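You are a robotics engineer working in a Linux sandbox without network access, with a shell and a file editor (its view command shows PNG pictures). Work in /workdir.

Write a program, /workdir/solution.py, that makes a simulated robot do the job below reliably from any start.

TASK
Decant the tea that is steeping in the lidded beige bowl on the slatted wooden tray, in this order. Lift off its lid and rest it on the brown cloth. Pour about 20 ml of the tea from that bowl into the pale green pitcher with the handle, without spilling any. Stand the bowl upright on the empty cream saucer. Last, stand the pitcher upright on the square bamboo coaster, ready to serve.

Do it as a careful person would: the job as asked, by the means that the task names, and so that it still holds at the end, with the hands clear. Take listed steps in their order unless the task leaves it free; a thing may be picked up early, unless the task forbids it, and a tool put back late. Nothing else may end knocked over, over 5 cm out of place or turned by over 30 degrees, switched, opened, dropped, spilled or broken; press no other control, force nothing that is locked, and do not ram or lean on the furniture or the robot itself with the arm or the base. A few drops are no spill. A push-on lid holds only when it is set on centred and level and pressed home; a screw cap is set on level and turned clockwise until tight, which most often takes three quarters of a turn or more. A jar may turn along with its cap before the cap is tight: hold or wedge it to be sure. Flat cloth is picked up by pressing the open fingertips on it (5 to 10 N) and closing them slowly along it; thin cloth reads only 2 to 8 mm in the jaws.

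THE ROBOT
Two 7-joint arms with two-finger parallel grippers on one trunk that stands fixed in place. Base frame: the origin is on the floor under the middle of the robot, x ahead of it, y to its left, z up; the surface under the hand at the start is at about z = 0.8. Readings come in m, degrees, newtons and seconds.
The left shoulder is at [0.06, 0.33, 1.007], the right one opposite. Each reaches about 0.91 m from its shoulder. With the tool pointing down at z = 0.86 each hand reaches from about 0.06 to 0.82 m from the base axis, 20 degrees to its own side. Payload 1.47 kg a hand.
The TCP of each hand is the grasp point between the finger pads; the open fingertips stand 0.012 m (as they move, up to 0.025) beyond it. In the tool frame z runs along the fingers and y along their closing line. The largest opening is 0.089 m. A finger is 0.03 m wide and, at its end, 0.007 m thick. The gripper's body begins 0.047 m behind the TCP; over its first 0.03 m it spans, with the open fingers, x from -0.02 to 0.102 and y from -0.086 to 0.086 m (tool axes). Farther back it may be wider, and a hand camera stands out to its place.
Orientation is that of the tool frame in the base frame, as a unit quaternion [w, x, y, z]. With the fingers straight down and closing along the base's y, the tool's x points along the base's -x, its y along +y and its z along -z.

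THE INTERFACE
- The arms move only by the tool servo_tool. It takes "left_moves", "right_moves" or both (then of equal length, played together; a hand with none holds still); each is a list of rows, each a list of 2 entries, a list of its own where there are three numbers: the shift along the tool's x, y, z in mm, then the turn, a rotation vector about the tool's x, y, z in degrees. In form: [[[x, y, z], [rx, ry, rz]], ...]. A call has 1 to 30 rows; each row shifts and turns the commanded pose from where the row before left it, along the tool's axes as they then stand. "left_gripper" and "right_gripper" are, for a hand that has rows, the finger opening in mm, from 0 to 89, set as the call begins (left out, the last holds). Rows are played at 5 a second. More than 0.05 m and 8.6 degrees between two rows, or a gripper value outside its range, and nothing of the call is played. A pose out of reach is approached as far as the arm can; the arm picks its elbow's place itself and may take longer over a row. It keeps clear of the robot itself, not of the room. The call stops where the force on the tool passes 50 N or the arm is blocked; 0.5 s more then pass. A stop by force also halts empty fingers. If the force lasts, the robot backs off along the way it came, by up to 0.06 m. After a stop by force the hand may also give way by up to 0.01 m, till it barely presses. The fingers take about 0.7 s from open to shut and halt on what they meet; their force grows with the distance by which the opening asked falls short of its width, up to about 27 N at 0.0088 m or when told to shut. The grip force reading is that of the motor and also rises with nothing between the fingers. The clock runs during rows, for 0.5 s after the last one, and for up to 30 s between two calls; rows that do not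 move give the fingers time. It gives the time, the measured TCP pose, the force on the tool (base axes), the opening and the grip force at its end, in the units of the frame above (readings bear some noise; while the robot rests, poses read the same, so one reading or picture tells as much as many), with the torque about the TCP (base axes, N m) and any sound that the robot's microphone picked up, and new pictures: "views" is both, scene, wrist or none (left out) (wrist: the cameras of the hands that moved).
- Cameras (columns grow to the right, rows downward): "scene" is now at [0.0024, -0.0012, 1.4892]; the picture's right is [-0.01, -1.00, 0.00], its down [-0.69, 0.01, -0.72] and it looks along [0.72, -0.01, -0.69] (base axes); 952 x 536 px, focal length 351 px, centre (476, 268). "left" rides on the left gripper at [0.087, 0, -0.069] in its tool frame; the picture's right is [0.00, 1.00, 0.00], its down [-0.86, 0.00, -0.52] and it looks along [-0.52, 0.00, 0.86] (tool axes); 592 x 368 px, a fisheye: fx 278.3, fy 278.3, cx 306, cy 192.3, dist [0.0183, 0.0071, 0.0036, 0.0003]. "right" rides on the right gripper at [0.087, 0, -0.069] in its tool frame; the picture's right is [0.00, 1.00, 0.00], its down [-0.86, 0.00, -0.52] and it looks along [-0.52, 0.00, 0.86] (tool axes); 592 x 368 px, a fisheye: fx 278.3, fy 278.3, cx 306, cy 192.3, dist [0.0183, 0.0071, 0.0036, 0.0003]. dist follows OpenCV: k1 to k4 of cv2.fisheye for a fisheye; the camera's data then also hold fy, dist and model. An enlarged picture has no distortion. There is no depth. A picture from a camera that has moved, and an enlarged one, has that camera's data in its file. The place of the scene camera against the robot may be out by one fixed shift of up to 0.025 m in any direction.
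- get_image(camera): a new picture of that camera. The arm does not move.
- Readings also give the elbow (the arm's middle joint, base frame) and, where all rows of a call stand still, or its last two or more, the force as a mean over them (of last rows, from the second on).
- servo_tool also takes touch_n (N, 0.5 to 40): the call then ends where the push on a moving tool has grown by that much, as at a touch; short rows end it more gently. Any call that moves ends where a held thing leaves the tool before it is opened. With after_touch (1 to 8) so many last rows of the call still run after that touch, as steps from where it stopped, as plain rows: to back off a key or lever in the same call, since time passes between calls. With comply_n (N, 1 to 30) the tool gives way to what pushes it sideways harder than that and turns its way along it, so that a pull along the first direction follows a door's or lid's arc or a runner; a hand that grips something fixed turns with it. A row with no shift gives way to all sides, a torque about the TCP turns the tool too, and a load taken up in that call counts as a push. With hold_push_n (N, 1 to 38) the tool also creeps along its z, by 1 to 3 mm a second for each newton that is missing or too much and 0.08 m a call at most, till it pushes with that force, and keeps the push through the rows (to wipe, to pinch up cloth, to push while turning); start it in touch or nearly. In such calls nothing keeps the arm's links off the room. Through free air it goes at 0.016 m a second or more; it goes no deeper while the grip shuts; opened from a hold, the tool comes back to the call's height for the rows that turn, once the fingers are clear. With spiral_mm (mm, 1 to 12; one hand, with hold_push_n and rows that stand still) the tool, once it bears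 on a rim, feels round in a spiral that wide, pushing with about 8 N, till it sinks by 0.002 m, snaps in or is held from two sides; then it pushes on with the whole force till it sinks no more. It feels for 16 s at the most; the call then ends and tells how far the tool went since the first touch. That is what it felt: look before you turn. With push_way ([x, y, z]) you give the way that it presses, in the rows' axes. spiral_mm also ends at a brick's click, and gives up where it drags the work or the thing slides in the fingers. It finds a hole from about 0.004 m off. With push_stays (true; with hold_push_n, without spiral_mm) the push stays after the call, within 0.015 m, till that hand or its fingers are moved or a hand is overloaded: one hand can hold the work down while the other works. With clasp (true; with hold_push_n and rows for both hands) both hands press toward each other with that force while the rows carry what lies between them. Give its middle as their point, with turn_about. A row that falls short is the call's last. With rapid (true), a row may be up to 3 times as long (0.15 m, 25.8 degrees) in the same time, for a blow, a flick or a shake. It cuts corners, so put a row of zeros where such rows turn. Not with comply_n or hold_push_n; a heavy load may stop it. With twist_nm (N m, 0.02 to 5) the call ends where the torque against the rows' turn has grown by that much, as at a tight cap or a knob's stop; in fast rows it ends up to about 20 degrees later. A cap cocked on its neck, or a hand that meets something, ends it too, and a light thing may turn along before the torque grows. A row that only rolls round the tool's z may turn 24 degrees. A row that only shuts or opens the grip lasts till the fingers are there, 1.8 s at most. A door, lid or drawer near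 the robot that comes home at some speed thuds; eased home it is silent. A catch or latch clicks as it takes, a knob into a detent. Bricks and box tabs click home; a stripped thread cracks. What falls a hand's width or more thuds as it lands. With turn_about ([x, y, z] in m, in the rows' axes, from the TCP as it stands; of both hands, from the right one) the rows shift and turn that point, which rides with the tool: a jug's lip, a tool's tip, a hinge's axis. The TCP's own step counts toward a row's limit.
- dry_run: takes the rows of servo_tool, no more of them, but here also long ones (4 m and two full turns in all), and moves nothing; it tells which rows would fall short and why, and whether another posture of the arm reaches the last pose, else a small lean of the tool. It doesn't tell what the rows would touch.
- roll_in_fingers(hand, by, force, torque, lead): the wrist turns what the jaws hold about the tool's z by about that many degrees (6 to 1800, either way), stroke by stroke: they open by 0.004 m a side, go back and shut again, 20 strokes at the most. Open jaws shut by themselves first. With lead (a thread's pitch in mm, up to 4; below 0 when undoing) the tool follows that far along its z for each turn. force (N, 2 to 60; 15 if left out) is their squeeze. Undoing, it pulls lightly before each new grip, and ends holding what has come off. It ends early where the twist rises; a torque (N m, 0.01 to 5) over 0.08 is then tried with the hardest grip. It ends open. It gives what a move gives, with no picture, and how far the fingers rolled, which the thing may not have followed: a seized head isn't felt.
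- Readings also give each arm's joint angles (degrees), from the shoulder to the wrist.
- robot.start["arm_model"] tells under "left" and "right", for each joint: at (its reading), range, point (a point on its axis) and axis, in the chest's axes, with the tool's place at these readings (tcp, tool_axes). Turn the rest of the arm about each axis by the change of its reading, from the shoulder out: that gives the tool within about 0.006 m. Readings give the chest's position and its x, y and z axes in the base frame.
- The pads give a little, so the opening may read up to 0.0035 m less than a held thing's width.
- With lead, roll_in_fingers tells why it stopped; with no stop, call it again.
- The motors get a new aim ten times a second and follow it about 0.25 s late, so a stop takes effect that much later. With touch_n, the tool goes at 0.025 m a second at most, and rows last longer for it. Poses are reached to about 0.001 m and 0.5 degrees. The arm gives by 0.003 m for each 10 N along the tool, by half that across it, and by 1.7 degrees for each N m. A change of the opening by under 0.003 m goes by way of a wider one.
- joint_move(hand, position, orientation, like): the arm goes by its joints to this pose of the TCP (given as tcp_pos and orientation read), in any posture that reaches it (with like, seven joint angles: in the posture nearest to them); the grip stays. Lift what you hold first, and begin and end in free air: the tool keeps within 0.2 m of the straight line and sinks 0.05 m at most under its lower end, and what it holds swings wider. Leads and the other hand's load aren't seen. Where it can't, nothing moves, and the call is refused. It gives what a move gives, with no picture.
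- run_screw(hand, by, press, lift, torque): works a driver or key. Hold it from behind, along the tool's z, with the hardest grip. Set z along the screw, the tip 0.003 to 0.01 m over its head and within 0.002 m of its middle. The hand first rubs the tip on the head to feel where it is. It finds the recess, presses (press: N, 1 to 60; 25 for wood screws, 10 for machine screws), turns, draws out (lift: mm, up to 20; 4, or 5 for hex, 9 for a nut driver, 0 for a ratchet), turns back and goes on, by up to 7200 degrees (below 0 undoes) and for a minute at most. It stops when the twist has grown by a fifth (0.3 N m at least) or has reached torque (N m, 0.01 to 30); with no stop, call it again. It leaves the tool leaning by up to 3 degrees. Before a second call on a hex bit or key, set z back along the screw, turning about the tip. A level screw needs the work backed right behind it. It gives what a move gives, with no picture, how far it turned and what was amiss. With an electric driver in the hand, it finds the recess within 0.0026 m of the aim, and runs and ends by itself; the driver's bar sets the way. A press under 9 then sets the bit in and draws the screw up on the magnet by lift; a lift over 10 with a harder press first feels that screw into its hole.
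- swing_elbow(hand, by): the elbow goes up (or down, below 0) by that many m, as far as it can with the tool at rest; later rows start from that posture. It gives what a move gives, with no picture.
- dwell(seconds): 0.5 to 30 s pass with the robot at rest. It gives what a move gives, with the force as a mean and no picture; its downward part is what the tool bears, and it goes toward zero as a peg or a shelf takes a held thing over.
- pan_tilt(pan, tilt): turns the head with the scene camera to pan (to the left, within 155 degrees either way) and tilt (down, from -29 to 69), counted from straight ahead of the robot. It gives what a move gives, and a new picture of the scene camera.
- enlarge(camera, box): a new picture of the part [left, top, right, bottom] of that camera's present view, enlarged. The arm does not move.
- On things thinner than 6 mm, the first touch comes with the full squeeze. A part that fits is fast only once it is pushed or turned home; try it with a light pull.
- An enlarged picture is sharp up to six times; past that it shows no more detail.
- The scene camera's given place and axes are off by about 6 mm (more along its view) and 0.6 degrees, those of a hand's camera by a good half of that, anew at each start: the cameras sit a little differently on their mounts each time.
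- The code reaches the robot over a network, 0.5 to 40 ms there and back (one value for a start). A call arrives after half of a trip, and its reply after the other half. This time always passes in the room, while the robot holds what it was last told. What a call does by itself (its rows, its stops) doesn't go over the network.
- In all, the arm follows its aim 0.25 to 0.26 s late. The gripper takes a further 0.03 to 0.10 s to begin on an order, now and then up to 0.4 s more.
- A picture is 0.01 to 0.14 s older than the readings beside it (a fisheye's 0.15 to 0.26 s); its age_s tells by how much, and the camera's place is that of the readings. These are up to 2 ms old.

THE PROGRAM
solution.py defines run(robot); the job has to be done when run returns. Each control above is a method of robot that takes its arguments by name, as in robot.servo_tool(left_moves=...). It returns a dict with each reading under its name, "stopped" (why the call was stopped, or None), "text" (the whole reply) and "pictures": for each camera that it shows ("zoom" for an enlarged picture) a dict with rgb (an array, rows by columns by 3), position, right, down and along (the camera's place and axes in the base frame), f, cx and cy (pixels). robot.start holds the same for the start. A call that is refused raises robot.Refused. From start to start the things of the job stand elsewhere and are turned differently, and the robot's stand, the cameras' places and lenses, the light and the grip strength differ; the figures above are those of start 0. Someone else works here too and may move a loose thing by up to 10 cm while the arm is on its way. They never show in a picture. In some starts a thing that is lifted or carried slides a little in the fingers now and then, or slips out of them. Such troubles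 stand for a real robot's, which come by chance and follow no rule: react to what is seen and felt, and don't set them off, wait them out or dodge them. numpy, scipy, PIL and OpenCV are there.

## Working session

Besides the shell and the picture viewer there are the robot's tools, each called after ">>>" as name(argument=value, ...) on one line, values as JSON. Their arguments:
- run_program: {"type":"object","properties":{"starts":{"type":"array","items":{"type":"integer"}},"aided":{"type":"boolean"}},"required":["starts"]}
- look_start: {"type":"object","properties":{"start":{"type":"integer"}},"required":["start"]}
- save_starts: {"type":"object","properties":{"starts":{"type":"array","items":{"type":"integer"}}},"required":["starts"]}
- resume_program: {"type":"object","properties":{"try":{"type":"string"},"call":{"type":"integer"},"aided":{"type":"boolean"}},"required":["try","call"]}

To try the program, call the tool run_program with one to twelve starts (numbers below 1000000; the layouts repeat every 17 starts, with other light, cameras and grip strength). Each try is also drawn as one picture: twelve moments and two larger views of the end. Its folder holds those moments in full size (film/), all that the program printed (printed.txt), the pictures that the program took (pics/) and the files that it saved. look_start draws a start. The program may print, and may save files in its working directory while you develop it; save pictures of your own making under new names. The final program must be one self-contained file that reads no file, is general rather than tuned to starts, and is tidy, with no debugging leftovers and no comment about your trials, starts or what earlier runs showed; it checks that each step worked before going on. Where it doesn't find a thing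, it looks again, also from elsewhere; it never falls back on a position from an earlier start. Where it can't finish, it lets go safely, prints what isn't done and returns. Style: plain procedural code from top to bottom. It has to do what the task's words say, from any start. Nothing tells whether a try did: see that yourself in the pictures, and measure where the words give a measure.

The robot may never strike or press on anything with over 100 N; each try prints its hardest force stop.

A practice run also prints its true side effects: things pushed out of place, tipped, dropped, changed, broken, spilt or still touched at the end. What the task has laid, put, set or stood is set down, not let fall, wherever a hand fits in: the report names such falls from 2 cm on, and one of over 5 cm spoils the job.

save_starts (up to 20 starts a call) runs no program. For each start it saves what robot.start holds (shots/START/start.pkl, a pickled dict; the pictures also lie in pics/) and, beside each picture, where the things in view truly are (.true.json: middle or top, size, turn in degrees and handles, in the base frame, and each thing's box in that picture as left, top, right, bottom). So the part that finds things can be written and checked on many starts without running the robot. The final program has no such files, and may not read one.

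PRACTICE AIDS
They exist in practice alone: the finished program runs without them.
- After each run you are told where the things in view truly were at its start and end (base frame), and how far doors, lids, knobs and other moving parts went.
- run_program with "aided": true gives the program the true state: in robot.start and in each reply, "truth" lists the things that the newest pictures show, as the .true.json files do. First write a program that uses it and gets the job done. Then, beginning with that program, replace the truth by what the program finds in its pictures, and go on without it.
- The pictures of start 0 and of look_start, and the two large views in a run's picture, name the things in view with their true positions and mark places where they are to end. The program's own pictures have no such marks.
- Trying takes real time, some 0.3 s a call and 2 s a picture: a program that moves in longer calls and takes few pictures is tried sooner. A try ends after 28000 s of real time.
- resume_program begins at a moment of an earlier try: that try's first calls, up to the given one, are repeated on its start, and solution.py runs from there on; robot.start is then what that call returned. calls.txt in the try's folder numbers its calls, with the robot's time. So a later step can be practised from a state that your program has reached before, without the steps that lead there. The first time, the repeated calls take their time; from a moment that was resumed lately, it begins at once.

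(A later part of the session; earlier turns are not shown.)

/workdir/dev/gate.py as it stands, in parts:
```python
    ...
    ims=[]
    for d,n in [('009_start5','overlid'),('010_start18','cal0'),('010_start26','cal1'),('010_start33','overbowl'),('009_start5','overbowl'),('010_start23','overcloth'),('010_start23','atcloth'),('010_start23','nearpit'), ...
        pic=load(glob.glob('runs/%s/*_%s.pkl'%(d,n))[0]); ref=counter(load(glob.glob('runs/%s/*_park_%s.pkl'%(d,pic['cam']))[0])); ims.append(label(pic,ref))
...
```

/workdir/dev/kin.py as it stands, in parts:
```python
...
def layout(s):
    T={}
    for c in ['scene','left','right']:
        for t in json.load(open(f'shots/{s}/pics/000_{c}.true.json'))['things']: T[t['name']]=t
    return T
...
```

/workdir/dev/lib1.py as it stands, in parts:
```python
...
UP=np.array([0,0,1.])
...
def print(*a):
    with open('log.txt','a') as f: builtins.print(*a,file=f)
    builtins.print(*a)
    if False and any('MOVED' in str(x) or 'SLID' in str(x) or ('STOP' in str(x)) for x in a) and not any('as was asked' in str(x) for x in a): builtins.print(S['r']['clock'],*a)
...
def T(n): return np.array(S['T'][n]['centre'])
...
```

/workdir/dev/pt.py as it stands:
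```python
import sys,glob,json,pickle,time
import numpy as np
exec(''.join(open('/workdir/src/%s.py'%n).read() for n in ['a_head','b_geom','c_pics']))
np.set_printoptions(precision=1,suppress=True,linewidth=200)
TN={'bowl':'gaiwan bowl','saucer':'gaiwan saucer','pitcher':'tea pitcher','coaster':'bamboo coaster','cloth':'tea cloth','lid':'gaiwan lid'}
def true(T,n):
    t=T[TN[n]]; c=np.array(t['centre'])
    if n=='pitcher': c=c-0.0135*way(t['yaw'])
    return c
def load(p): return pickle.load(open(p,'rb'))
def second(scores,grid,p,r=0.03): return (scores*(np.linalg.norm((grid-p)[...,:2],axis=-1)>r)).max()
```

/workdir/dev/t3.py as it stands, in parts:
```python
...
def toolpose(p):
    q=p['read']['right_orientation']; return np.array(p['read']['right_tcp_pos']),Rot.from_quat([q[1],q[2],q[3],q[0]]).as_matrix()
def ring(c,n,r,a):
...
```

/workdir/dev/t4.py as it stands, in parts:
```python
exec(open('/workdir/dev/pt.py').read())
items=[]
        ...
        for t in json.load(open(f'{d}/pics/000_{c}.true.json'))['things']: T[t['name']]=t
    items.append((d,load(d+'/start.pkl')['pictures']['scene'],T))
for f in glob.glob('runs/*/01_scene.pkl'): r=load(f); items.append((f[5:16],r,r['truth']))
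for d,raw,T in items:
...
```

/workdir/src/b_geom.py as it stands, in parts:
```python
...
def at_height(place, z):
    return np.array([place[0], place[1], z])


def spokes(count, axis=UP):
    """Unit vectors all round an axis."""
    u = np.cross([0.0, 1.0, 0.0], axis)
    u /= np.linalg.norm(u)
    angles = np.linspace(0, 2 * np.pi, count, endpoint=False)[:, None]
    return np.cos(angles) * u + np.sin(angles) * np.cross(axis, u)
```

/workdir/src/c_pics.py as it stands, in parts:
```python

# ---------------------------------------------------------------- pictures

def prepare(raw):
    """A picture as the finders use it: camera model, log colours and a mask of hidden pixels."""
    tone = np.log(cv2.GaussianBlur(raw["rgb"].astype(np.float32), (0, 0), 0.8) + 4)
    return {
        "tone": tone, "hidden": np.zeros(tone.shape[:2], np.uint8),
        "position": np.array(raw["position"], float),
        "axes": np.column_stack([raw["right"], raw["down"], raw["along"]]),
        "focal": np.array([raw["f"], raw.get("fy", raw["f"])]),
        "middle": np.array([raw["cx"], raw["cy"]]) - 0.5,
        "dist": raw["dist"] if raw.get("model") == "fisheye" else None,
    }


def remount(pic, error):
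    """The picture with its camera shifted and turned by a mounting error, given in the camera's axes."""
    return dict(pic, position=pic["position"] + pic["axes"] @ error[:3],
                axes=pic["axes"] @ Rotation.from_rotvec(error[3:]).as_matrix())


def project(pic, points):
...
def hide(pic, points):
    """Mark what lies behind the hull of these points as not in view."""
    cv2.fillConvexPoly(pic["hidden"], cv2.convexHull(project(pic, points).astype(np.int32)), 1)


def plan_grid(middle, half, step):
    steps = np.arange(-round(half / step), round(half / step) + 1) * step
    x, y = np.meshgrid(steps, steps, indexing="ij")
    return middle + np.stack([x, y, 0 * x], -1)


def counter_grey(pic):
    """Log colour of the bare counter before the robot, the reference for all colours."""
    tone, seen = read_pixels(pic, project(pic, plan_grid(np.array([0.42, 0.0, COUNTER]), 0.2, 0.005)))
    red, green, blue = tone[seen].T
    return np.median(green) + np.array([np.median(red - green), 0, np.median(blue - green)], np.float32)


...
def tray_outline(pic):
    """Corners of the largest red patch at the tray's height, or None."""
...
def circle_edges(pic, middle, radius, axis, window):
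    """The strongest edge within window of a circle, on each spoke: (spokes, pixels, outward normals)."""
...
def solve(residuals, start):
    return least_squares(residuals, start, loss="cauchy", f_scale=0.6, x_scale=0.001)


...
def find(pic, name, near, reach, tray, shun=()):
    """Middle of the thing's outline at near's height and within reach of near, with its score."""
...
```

```bash
cd /workdir && cat > dev/t5.py <<'E'
exec(open('/workdir/dev/pt.py').read())
def tpose(raw):
    h=raw['cam']; q=raw['read'][h+'_orientation']; return np.array(raw['read'][h+'_tcp_pos']),Rotation.from_quat([q[1],q[2],q[3],q[0]]).as_matrix()
def edges2(pic,middle,radius,axis,window,th):
    return circle_edges(pic,middle,radius,axis,window)
def misfit2(pic,middle,radius,edges,th):
    rays,pixels,normals=edges; P=middle+(radius-th)*rays
    sg=np.sign(((pixels-project(pic,middle))*normals).sum(1))
    return ((project(pic,P)-pixels)*normals).sum(1)+sg*th*pic['focal'][0]/np.linalg.norm(P-pic['position'],axis=1)
for run in ['009_start5','010_start18','010_start23','010_start26','010_start33']:
    d='runs/'+run; sc=load(d+'/01_scene.pkl'); pic=prepare(sc); pic['tone']-=counter_grey(pic); tray=tray_outline(pic)
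    grey=counter_grey(prepare(load(d+'/02_park_right.pkl')))
    V=[]
    for f in sorted(glob.glob(d+'/*cal?.pkl')):
        raw=load(f); pic=prepare(raw); pic['tone']-=grey; B=at_height(true(raw['truth'],'bowl'),0.9055)
        p,s,_,_=find(pic,'bowl',B+[0.01,0.01,0],0.13,tray); V.append((pic,p)); print(run,f[-8:-4],(p-B)*1000,round(s,2))
    for th in (0,0.0013):
      for free in (0,1):
        x=np.r_[np.zeros(6),V[0][1],0.046]; E=[circle_edges(pic,p,0.046,UP,0.003) for pic,p in V]
        for it in range(2):
            res=lambda x:np.concatenate([misfit2(remount(pic,x[:6]),x[6:9],x[9],e,th) for (pic,_),e in zip(V,E)]+[x[:3]/0.008,x[3:6]/0.015,[(x[8]-0.9055)/(0.01 if free else 1e-5),(x[9]-0.046)/(0.01 if free else 1e-5)]])
            x=least_squares(res,x,x_scale=0.001,loss='soft_l1').x if it==0 else x
            s=solve(res,x); x=s.x
            E=[circle_edges(remount(pic,x[:6]),x[6:9],x[9],UP,0.0015) for pic,p in V]
        print('   th',th,free,'mount',x[:3]*1000,np.degrees(x[3:6]).round(2),'rim',(x[6:9]-B)*1000,'r %.1f'%(x[9]*1000),'med %.2f'%np.median(abs(s.fun)))
E
python3 dev/t5.py
```

```text
Traceback (most recent call last):
  File "/workdir/dev/t5.py", line 19, in <module>
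    x=np.r_[np.zeros(6),V[0][1],0.046]; E=[circle_edges(pic,p,0.046,UP,0.003) for pic,p in V]
                        ~^^^
IndexError: list index out of range
```

```bash
cd /workdir && ls runs/009_start5 | head -12; sed -i "s/'009_start5','010_start18'/'010_start18'/" dev/t5.py; python3 dev/t5.py
```

```text
01_scene.pkl
02_park_right.pkl
03_fingers_right.pkl
04_park_left.pkl
05_fingers_left.pkl
06_overlid.pkl
07_atlid.pkl
08_lidheld.pkl
09_overcloth.pkl
10_atcloth.pkl
11_liddone.pkl
12_overbowl.pkl
010_start18 cal0 [-0.5  1.   0. ] 0.99
010_start18 cal1 [0.3 1.7 0. ] 0.98
010_start18 cal2 [0.5 0.9 0. ] 0.98
   th 0 0 mount [0.4 1.5 2.5] [ 0.2  0.  -0.1] rim [-0.1  0.7  0. ] r 46.0 med 0.32
   th 0 1 mount [0.8 0.7 1. ] [ 0.  -0.1  0.1] rim [0.  0.7 0.5] r 46.3 med 0.28
   th 0.0013 0 mount [0.7 1.5 2.2] [ 0.2 -0.1 -0.1] rim [-0.1  0.7  0. ] r 46.0 med 0.30
   th 0.0013 1 mount [1.1 1.3 1.4] [ 0.2 -0.2  0.1] rim [-0.   0.8  0.3] r 46.2 med 0.30
010_start23 cal0 [-1.3  3.8  0. ] 0.99
010_start23 cal1 [1.1 3.1 0. ] 1.0
010_start23 cal2 [2.9 1.8 0. ] 0.98
   th 0 0 mount [-0.4  2.1 -1.1] [-0.1  0.3 -0.2] rim [0.1 0.9 0. ] r 46.0 med 0.27
   th 0 1 mount [-0.6  1.8 -0.3] [-0.2  0.4 -0.2] rim [0.2 0.9 0.2] r 45.8 med 0.26
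   th 0.0013 0 mount [-0.3  2.5 -1.5] [-0.   0.3 -0.2] rim [ 0.2  0.8 -0. ] r 46.0 med 0.27
   th 0.0013 1 mount [-0.4  2.4 -0.5] [-0.   0.4 -0.2] rim [ 0.2  0.8 -0.1] r 45.8 med 0.27
010_start26 cal0 [-1.9  1.8  0. ] 0.99
010_start26 cal1 [-1.   2.8  0. ] 0.99
010_start26 cal2 [1.2 3.  0. ] 0.97
   th 0 0 mount [ 2.1  0.6 -0.8] [ 0.1 -0.  -0.7] rim [ 0.1  1.  -0. ] r 46.0 med 0.36
   th 0 1 mount [2.1 0.7 0.4] [ 0.1 -0.  -0.5] rim [0.1 1.  0. ] r 45.7 med 0.38
   th 0.0013 0 mount [ 2.   0.8 -1.2] [ 0.1  0.  -0.3] rim [ 0.2  1.  -0. ] r 46.0 med 0.34
   th 0.0013 1 mount [2.  1.2 0.8] [ 0.2 -0.  -0.5] rim [ 0.   1.1 -0.3] r 45.6 med 0.37
010_start33 cal0 [ 3.2 -0.   0. ] 0.96
010_start33 cal1 [ 3.3 -1.6  0. ] 0.96
010_start33 cal2 [-0.4 -3.2  0. ] 0.99
   th 0 0 mount [-2.6 -1.3  3.3] [-0.5 -0.1  0.8] rim [ 0.4  0.4 -0. ] r 46.0 med 0.42
   th 0 1 mount [-2.2  0.1  0. ] [-0.1 -0.3  0.2] rim [ 0.2  0.4 -0.5] r 46.8 med 0.40
   th 0.0013 0 mount [-3.2 -1.3  2.8] [-0.5 -0.   0.8] rim [ 0.4  0.4 -0. ] r 46.0 med 0.45
   th 0.0013 1 mount [-2.2  0.6  0.5] [-0.  -0.3  0.3] rim [ 0.2  0.4 -0.8] r 46.7 med 0.37
```

```bash
cd /workdir && cat > dev/t6.py <<'E'
exec(open('/workdir/dev/pt.py').read())
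def tpose(raw):
    h=raw['cam']; q=raw['read'][h+'_orientation']; return np.array(raw['read'][h+'_tcp_pos']),Rotation.from_quat([q[1],q[2],q[3],q[0]]).as_matrix()
MO={'010_start23':np.r_[np.array([-0.4,2.1,-1.1])/1000,np.radians([-0.1,0.3,-0.2])]}
out=[]
for run in ['010_start23','009_start5','012_start0']:
    d='runs/'+run; sc=load((glob.glob(d+'/01_scene.pkl')+glob.glob(d+'/01_s.pkl'))[0]); pic=prepare(sc); pic['tone']-=counter_grey(pic); tray=tray_outline(pic)
    for key,name,z in [('nearpit','pitcher',0.8725),('_near.','pitcher',0.8725),('ready','pitcher',0.8725),('overpit.','pitcher',0.8725),('beforepit','pitcher',0.8725),('pitdone','pitcher',0.8765),('nearsaucer','saucer',0.863),('overbowl','saucer',0.863),('overbowl','bowl',0.9055),('beforebowl','bowl',0.9055),('overbowl','cup',0.882),('bowldone','bowl',0.9095),('bowlcheck','bowl',0.9095),('nearcoaster','coaster',0.807),('overcoaster','coaster',0.807),('pitheld','coaster',0.807),('overcloth','cloth',0.804),('liddone','lid',0.8065)]:
      for f in glob.glob(d+'/*'+key+'*pkl'):
        raw=load(f); pic=remount(prepare(raw),MO.get(run,np.zeros(6))*(raw['cam']=='right')); T=raw['truth']
        g=glob.glob(d+'/*park_%s.pkl'%raw['cam']); pic['tone']-=counter_grey(prepare(load(g[0]))) if g else counter_grey(pic)
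        p,R=tpose(raw); w=raw['read'][raw['cam']+'_width']/2
        for s in (-1,1):
            hide(pic,p+np.array([[x,s*(w+y),z_] for x in(-.017,.017) for y,z_ in ((0,.022),(.012,.022),(0,-.047),(.04,-.047))])@R.T)
        if key in('nearpit','_near.','ready','nearsaucer'):
            t=T['gaiwan bowl']; a=Rotation.from_rotvec(R[:,1]*np.radians(t['tilt'])*-1).apply(UP); a=a if (a@R[:,2])>UP@R[:,2] else Rotation.from_rotvec(R[:,1]*np.radians(t['tilt'])).apply(UP)
            hide(pic,t['centre']+0.0275*a+0.049*spokes(24,a))
        if 'coaster' in key or key=='pitheld':
            hide(pic,np.vstack([p-R[:,2]*0.014+0.042*spokes(24),p+R[:,2]*0.03+0.043*spokes(24)]))
        if key=='overcloth': hide(pic,p-UP*0.04+0.042*spokes(24))
        tr=at_height(true(T,'bowl')+[-0.039,0.065,0] if name=='cup' else true(T,name),z)
        t0=time.time(); q,s,scs,g=find(pic,name,tr+[0.02,0.02,0],0.13 if name!='cup' else 0.06,tray)
        print(run,f.split('/')[-1][:-4],name,(q-tr)[:2]*1000,'%.2f/%.2f'%(s,second(scs,g,q,0.04)),'%.2fs'%(time.time()-t0))
        im=raw['rgb'].copy(); im[pic['hidden']>0]//=2
        for u in project(pic,q+THINGS[name][2]*spokes(48)): cv2.circle(im,(int(round(u[0])),int(round(u[1]))),1,(255,0,255),-1)
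        if name in('pitcher','coaster'): out.append(im)
while len(out)%4: out.append(out[0]*0)
cv2.imwrite('dev/m.png',cv2.resize(np.vstack([np.hstack(out[i:i+4]) for i in range(0,len(out),4)]),None,fx=.8,fy=.8,interpolation=cv2.INTER_AREA)[:,:,::-1])
E
python3 dev/t6.py
```

```text
010_start23 18_nearpit pitcher [-0.5  1. ] 0.99/0.48 0.10s
010_start23 19_ready pitcher [-0.   0.2] 1.00/0.31 0.09s
010_start23 29_overpit pitcher [11.5  3.6] 0.90/0.28 0.10s
010_start23 31_beforepit pitcher [-1. -0.] 0.88/0.33 0.11s
010_start23 36_pitdone pitcher [ 8.8 11. ] 0.88/0.30 0.12s
010_start23 24_nearsaucer saucer [-1.6 -0.8] 1.00/0.35 0.11s
010_start23 13_overbowl saucer [-1.9  0.6] 1.00/0.20 0.10s
010_start23 13_overbowl bowl [0.3 1.3] 1.00/0.35 0.09s
010_start23 14_beforebowl bowl [0.3 1. ] 0.95/0.45 0.13s
010_start23 13_overbowl cup [-0.6  1.5] 0.72/0.24 0.06s
010_start23 27_bowldone bowl [0.2 0.5] 0.99/0.39 0.10s
010_start23 28_bowlcheck bowl [-0.   1.3] 0.98/0.35 0.10s
010_start23 34_nearcoaster coaster [0.5 2. ] 0.91/0.45 0.37s
010_start23 35_overcoaster coaster [-1.   0.5] 0.91/0.42 0.34s
010_start23 33_pitheld coaster [0.5 5. ] 0.82/0.38 0.31s
010_start23 10_overcloth cloth [0.5 3.5] 0.87/0.56 0.70s
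010_start23 12_liddone lid [1.7 5. ] 0.58/0.27 0.14s
009_start5 17_nearpit pitcher [-166. -166.] 0.00/0.00 0.08s
009_start5 18_ready pitcher [1.2 3.7] 1.00/0.24 0.09sTraceback (most recent call last):
  File "/workdir/dev/t6.py", line 12, in <module>
    p,R=tpose(raw); w=raw['read'][raw['cam']+'_width']/2
        ~~~~~^^^^^
  File "/workdir/dev/t6.py", line 3, in tpose
    h=raw['cam']; q=raw['read'][h+'_orientation']; return np.array(raw['read'][h+'_tcp_pos']),Rotation.from_quat([q[1],q[2],q[3],q[0]]).as_matrix()
                    ~~~~~~~~~~~^^^^^^^^^^^^^^^^^^
KeyError: 'scene_orientation'
```

View /workdir/dev/m.png

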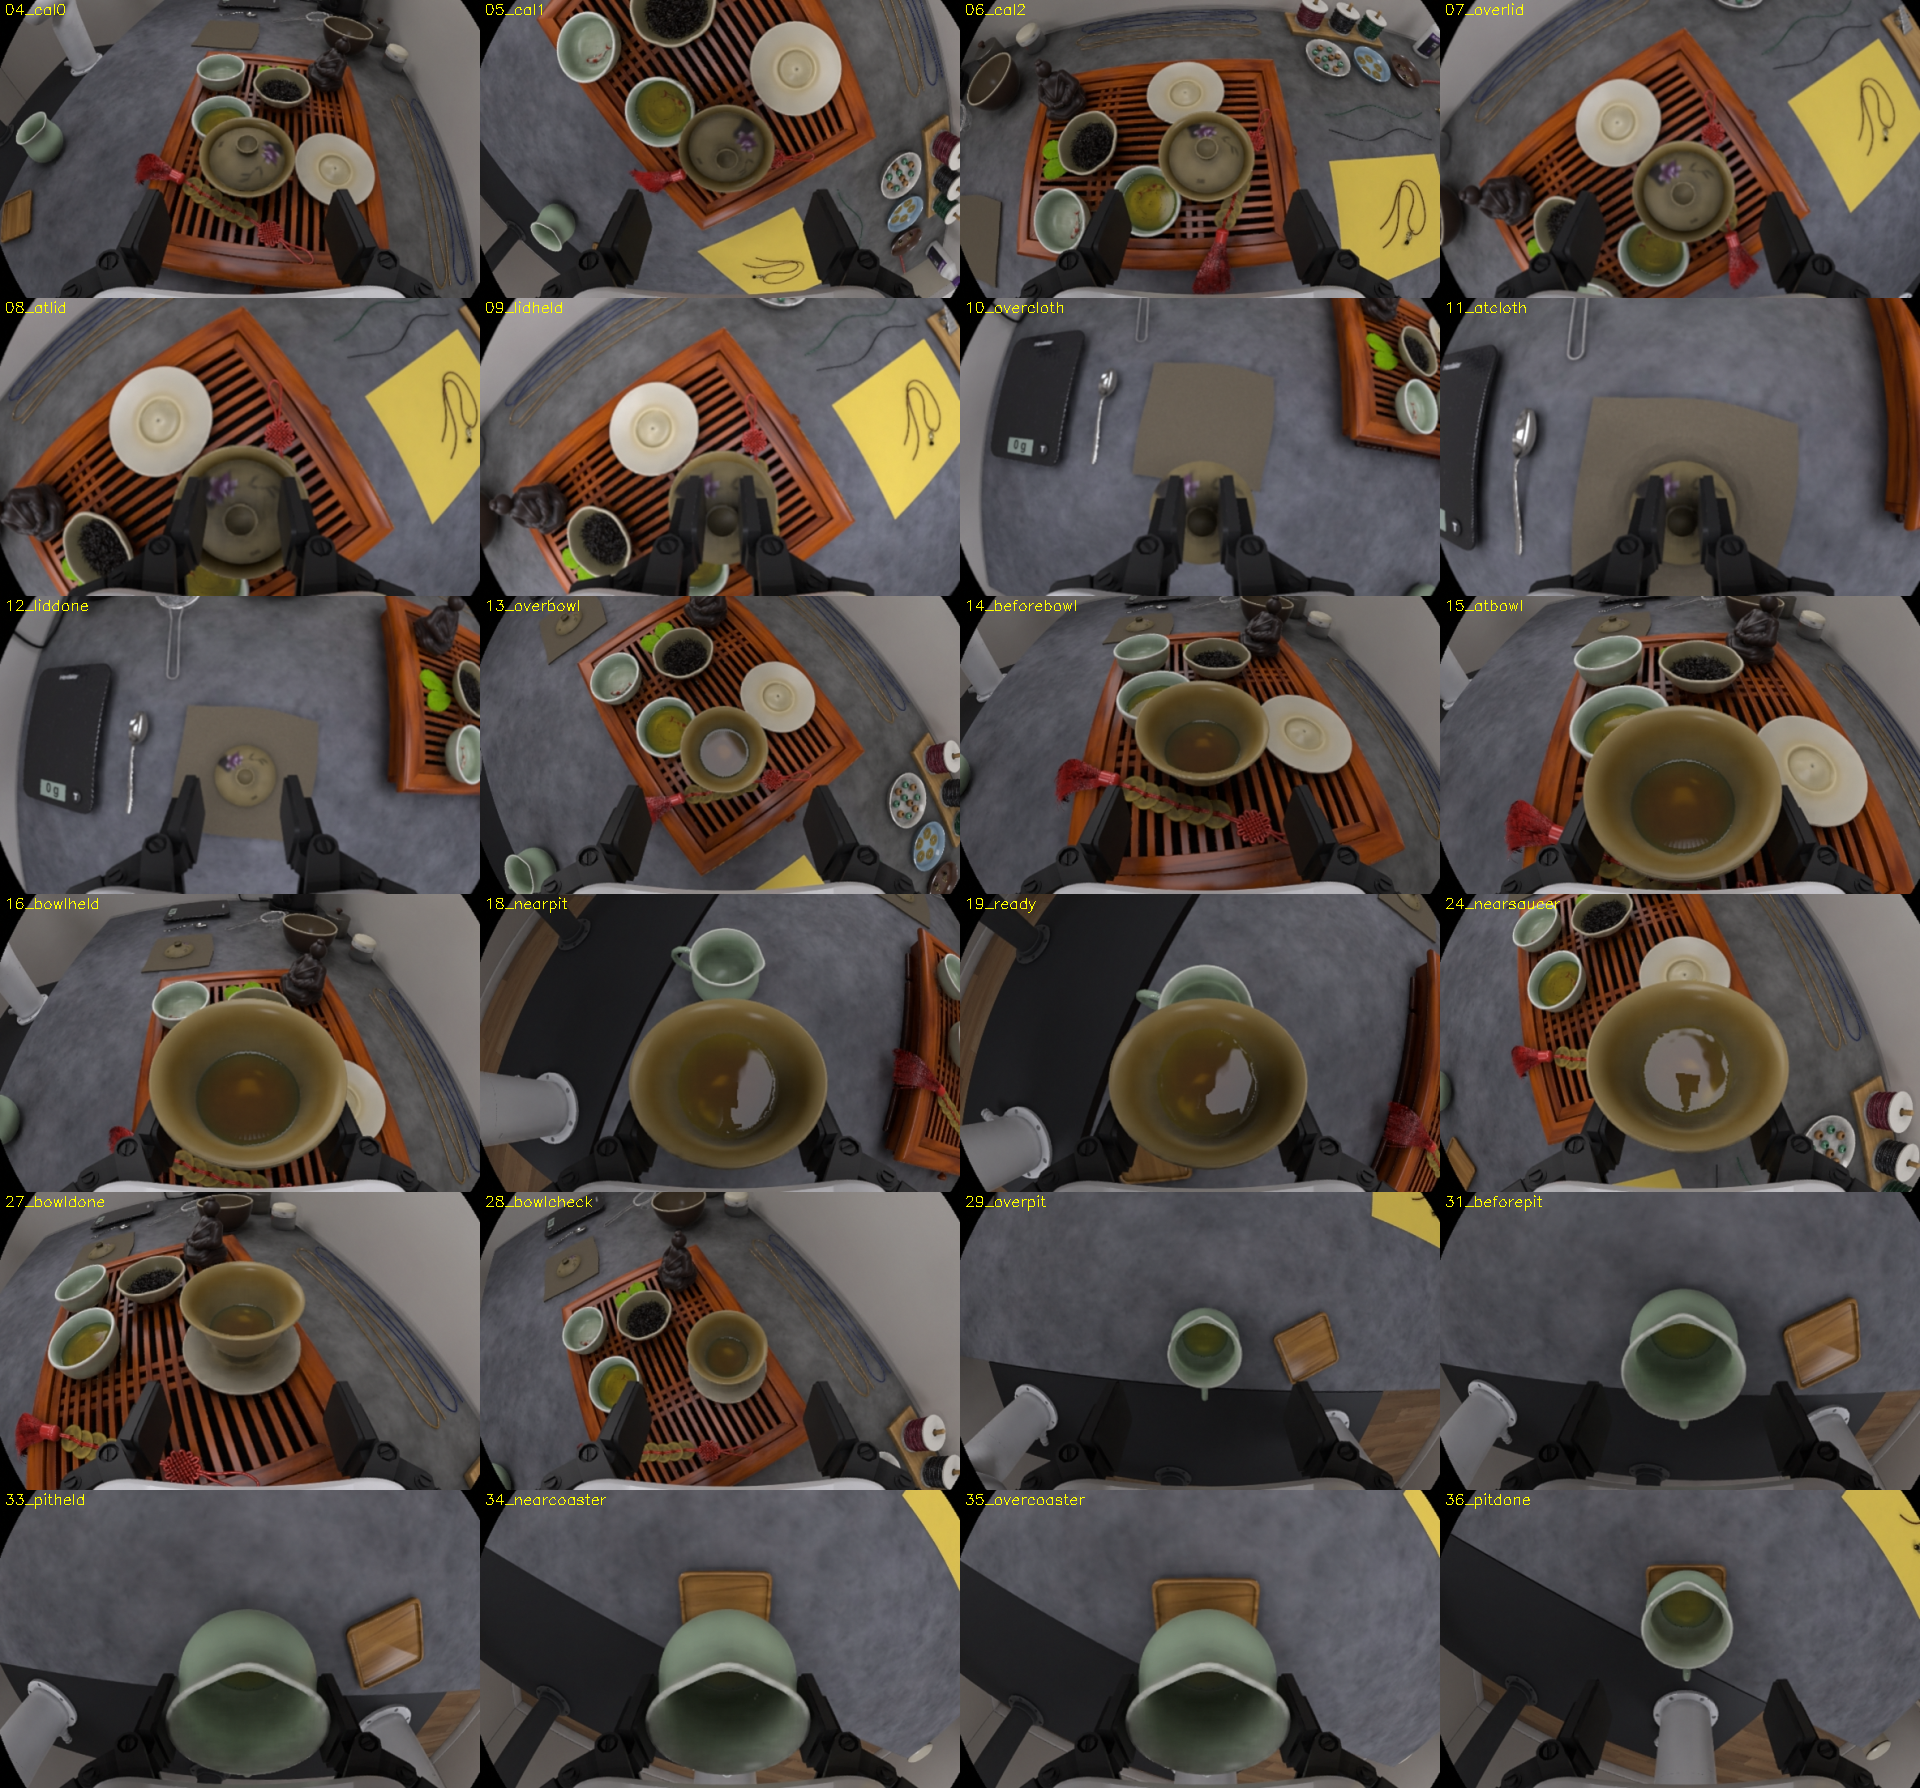

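```bash
cd /workdir && cat > dev/t7.py <<'E'
exec(open('/workdir/dev/pt.py').read())
out=[]
fs=[f for k in('nearpit','_near.','ready','overpit.','beforepit','pitdone','park_right') for f in glob.glob('runs/*/*'+k+'*pkl')]+[f'shots/{s}' for s in list(range(17))+list(range(100,120))]
for f in fs:
    if f.startswith('shots'):
        raws=[]
        for c in('left','right'):
            T={t['name']:t for t in json.load(open(f'{f}/pics/000_{c}.true.json'))['things']}
            if 'tea pitcher' in T: raws.append(dict(load(f+'/start.pkl')['pictures'][c],truth=T))
        raws=raws[:1]
    else: raws=[load(f)]
    for raw in raws:
        if 'truth' not in raw or raw.get('model')!='fisheye' or 'tea pitcher' not in raw['truth']: continue
        pic=prepare(raw); P=at_height(true(raw['truth'],'pitcher'),0.8725); u=project(pic,P)
        if not(30<u[0]<560 and 20<u[1]<350): continue
        g=plan_grid(P,0.075,0.00075); im=cv2.remap(raw['rgb'],project(pic,g).astype(np.float32),None,cv2.INTER_CUBIC)[::-1,::-1].copy()
        cv2.putText(im,f[-22:-4] if f[0]=='r' else f,(2,12),0,0.4,(255,255,0)); cv2.circle(im,(100,100),1,(255,0,0),-1); out.append(im)
out=out[:54]
while len(out)%9: out.append(out[0]*0)
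cv2.imwrite('dev/m.png',np.vstack([np.hstack(out[i:i+9]) for i in range(0,len(out),9)])[:,:,::-1])
E
python3 dev/t7.py
```

```text
(no output)
```

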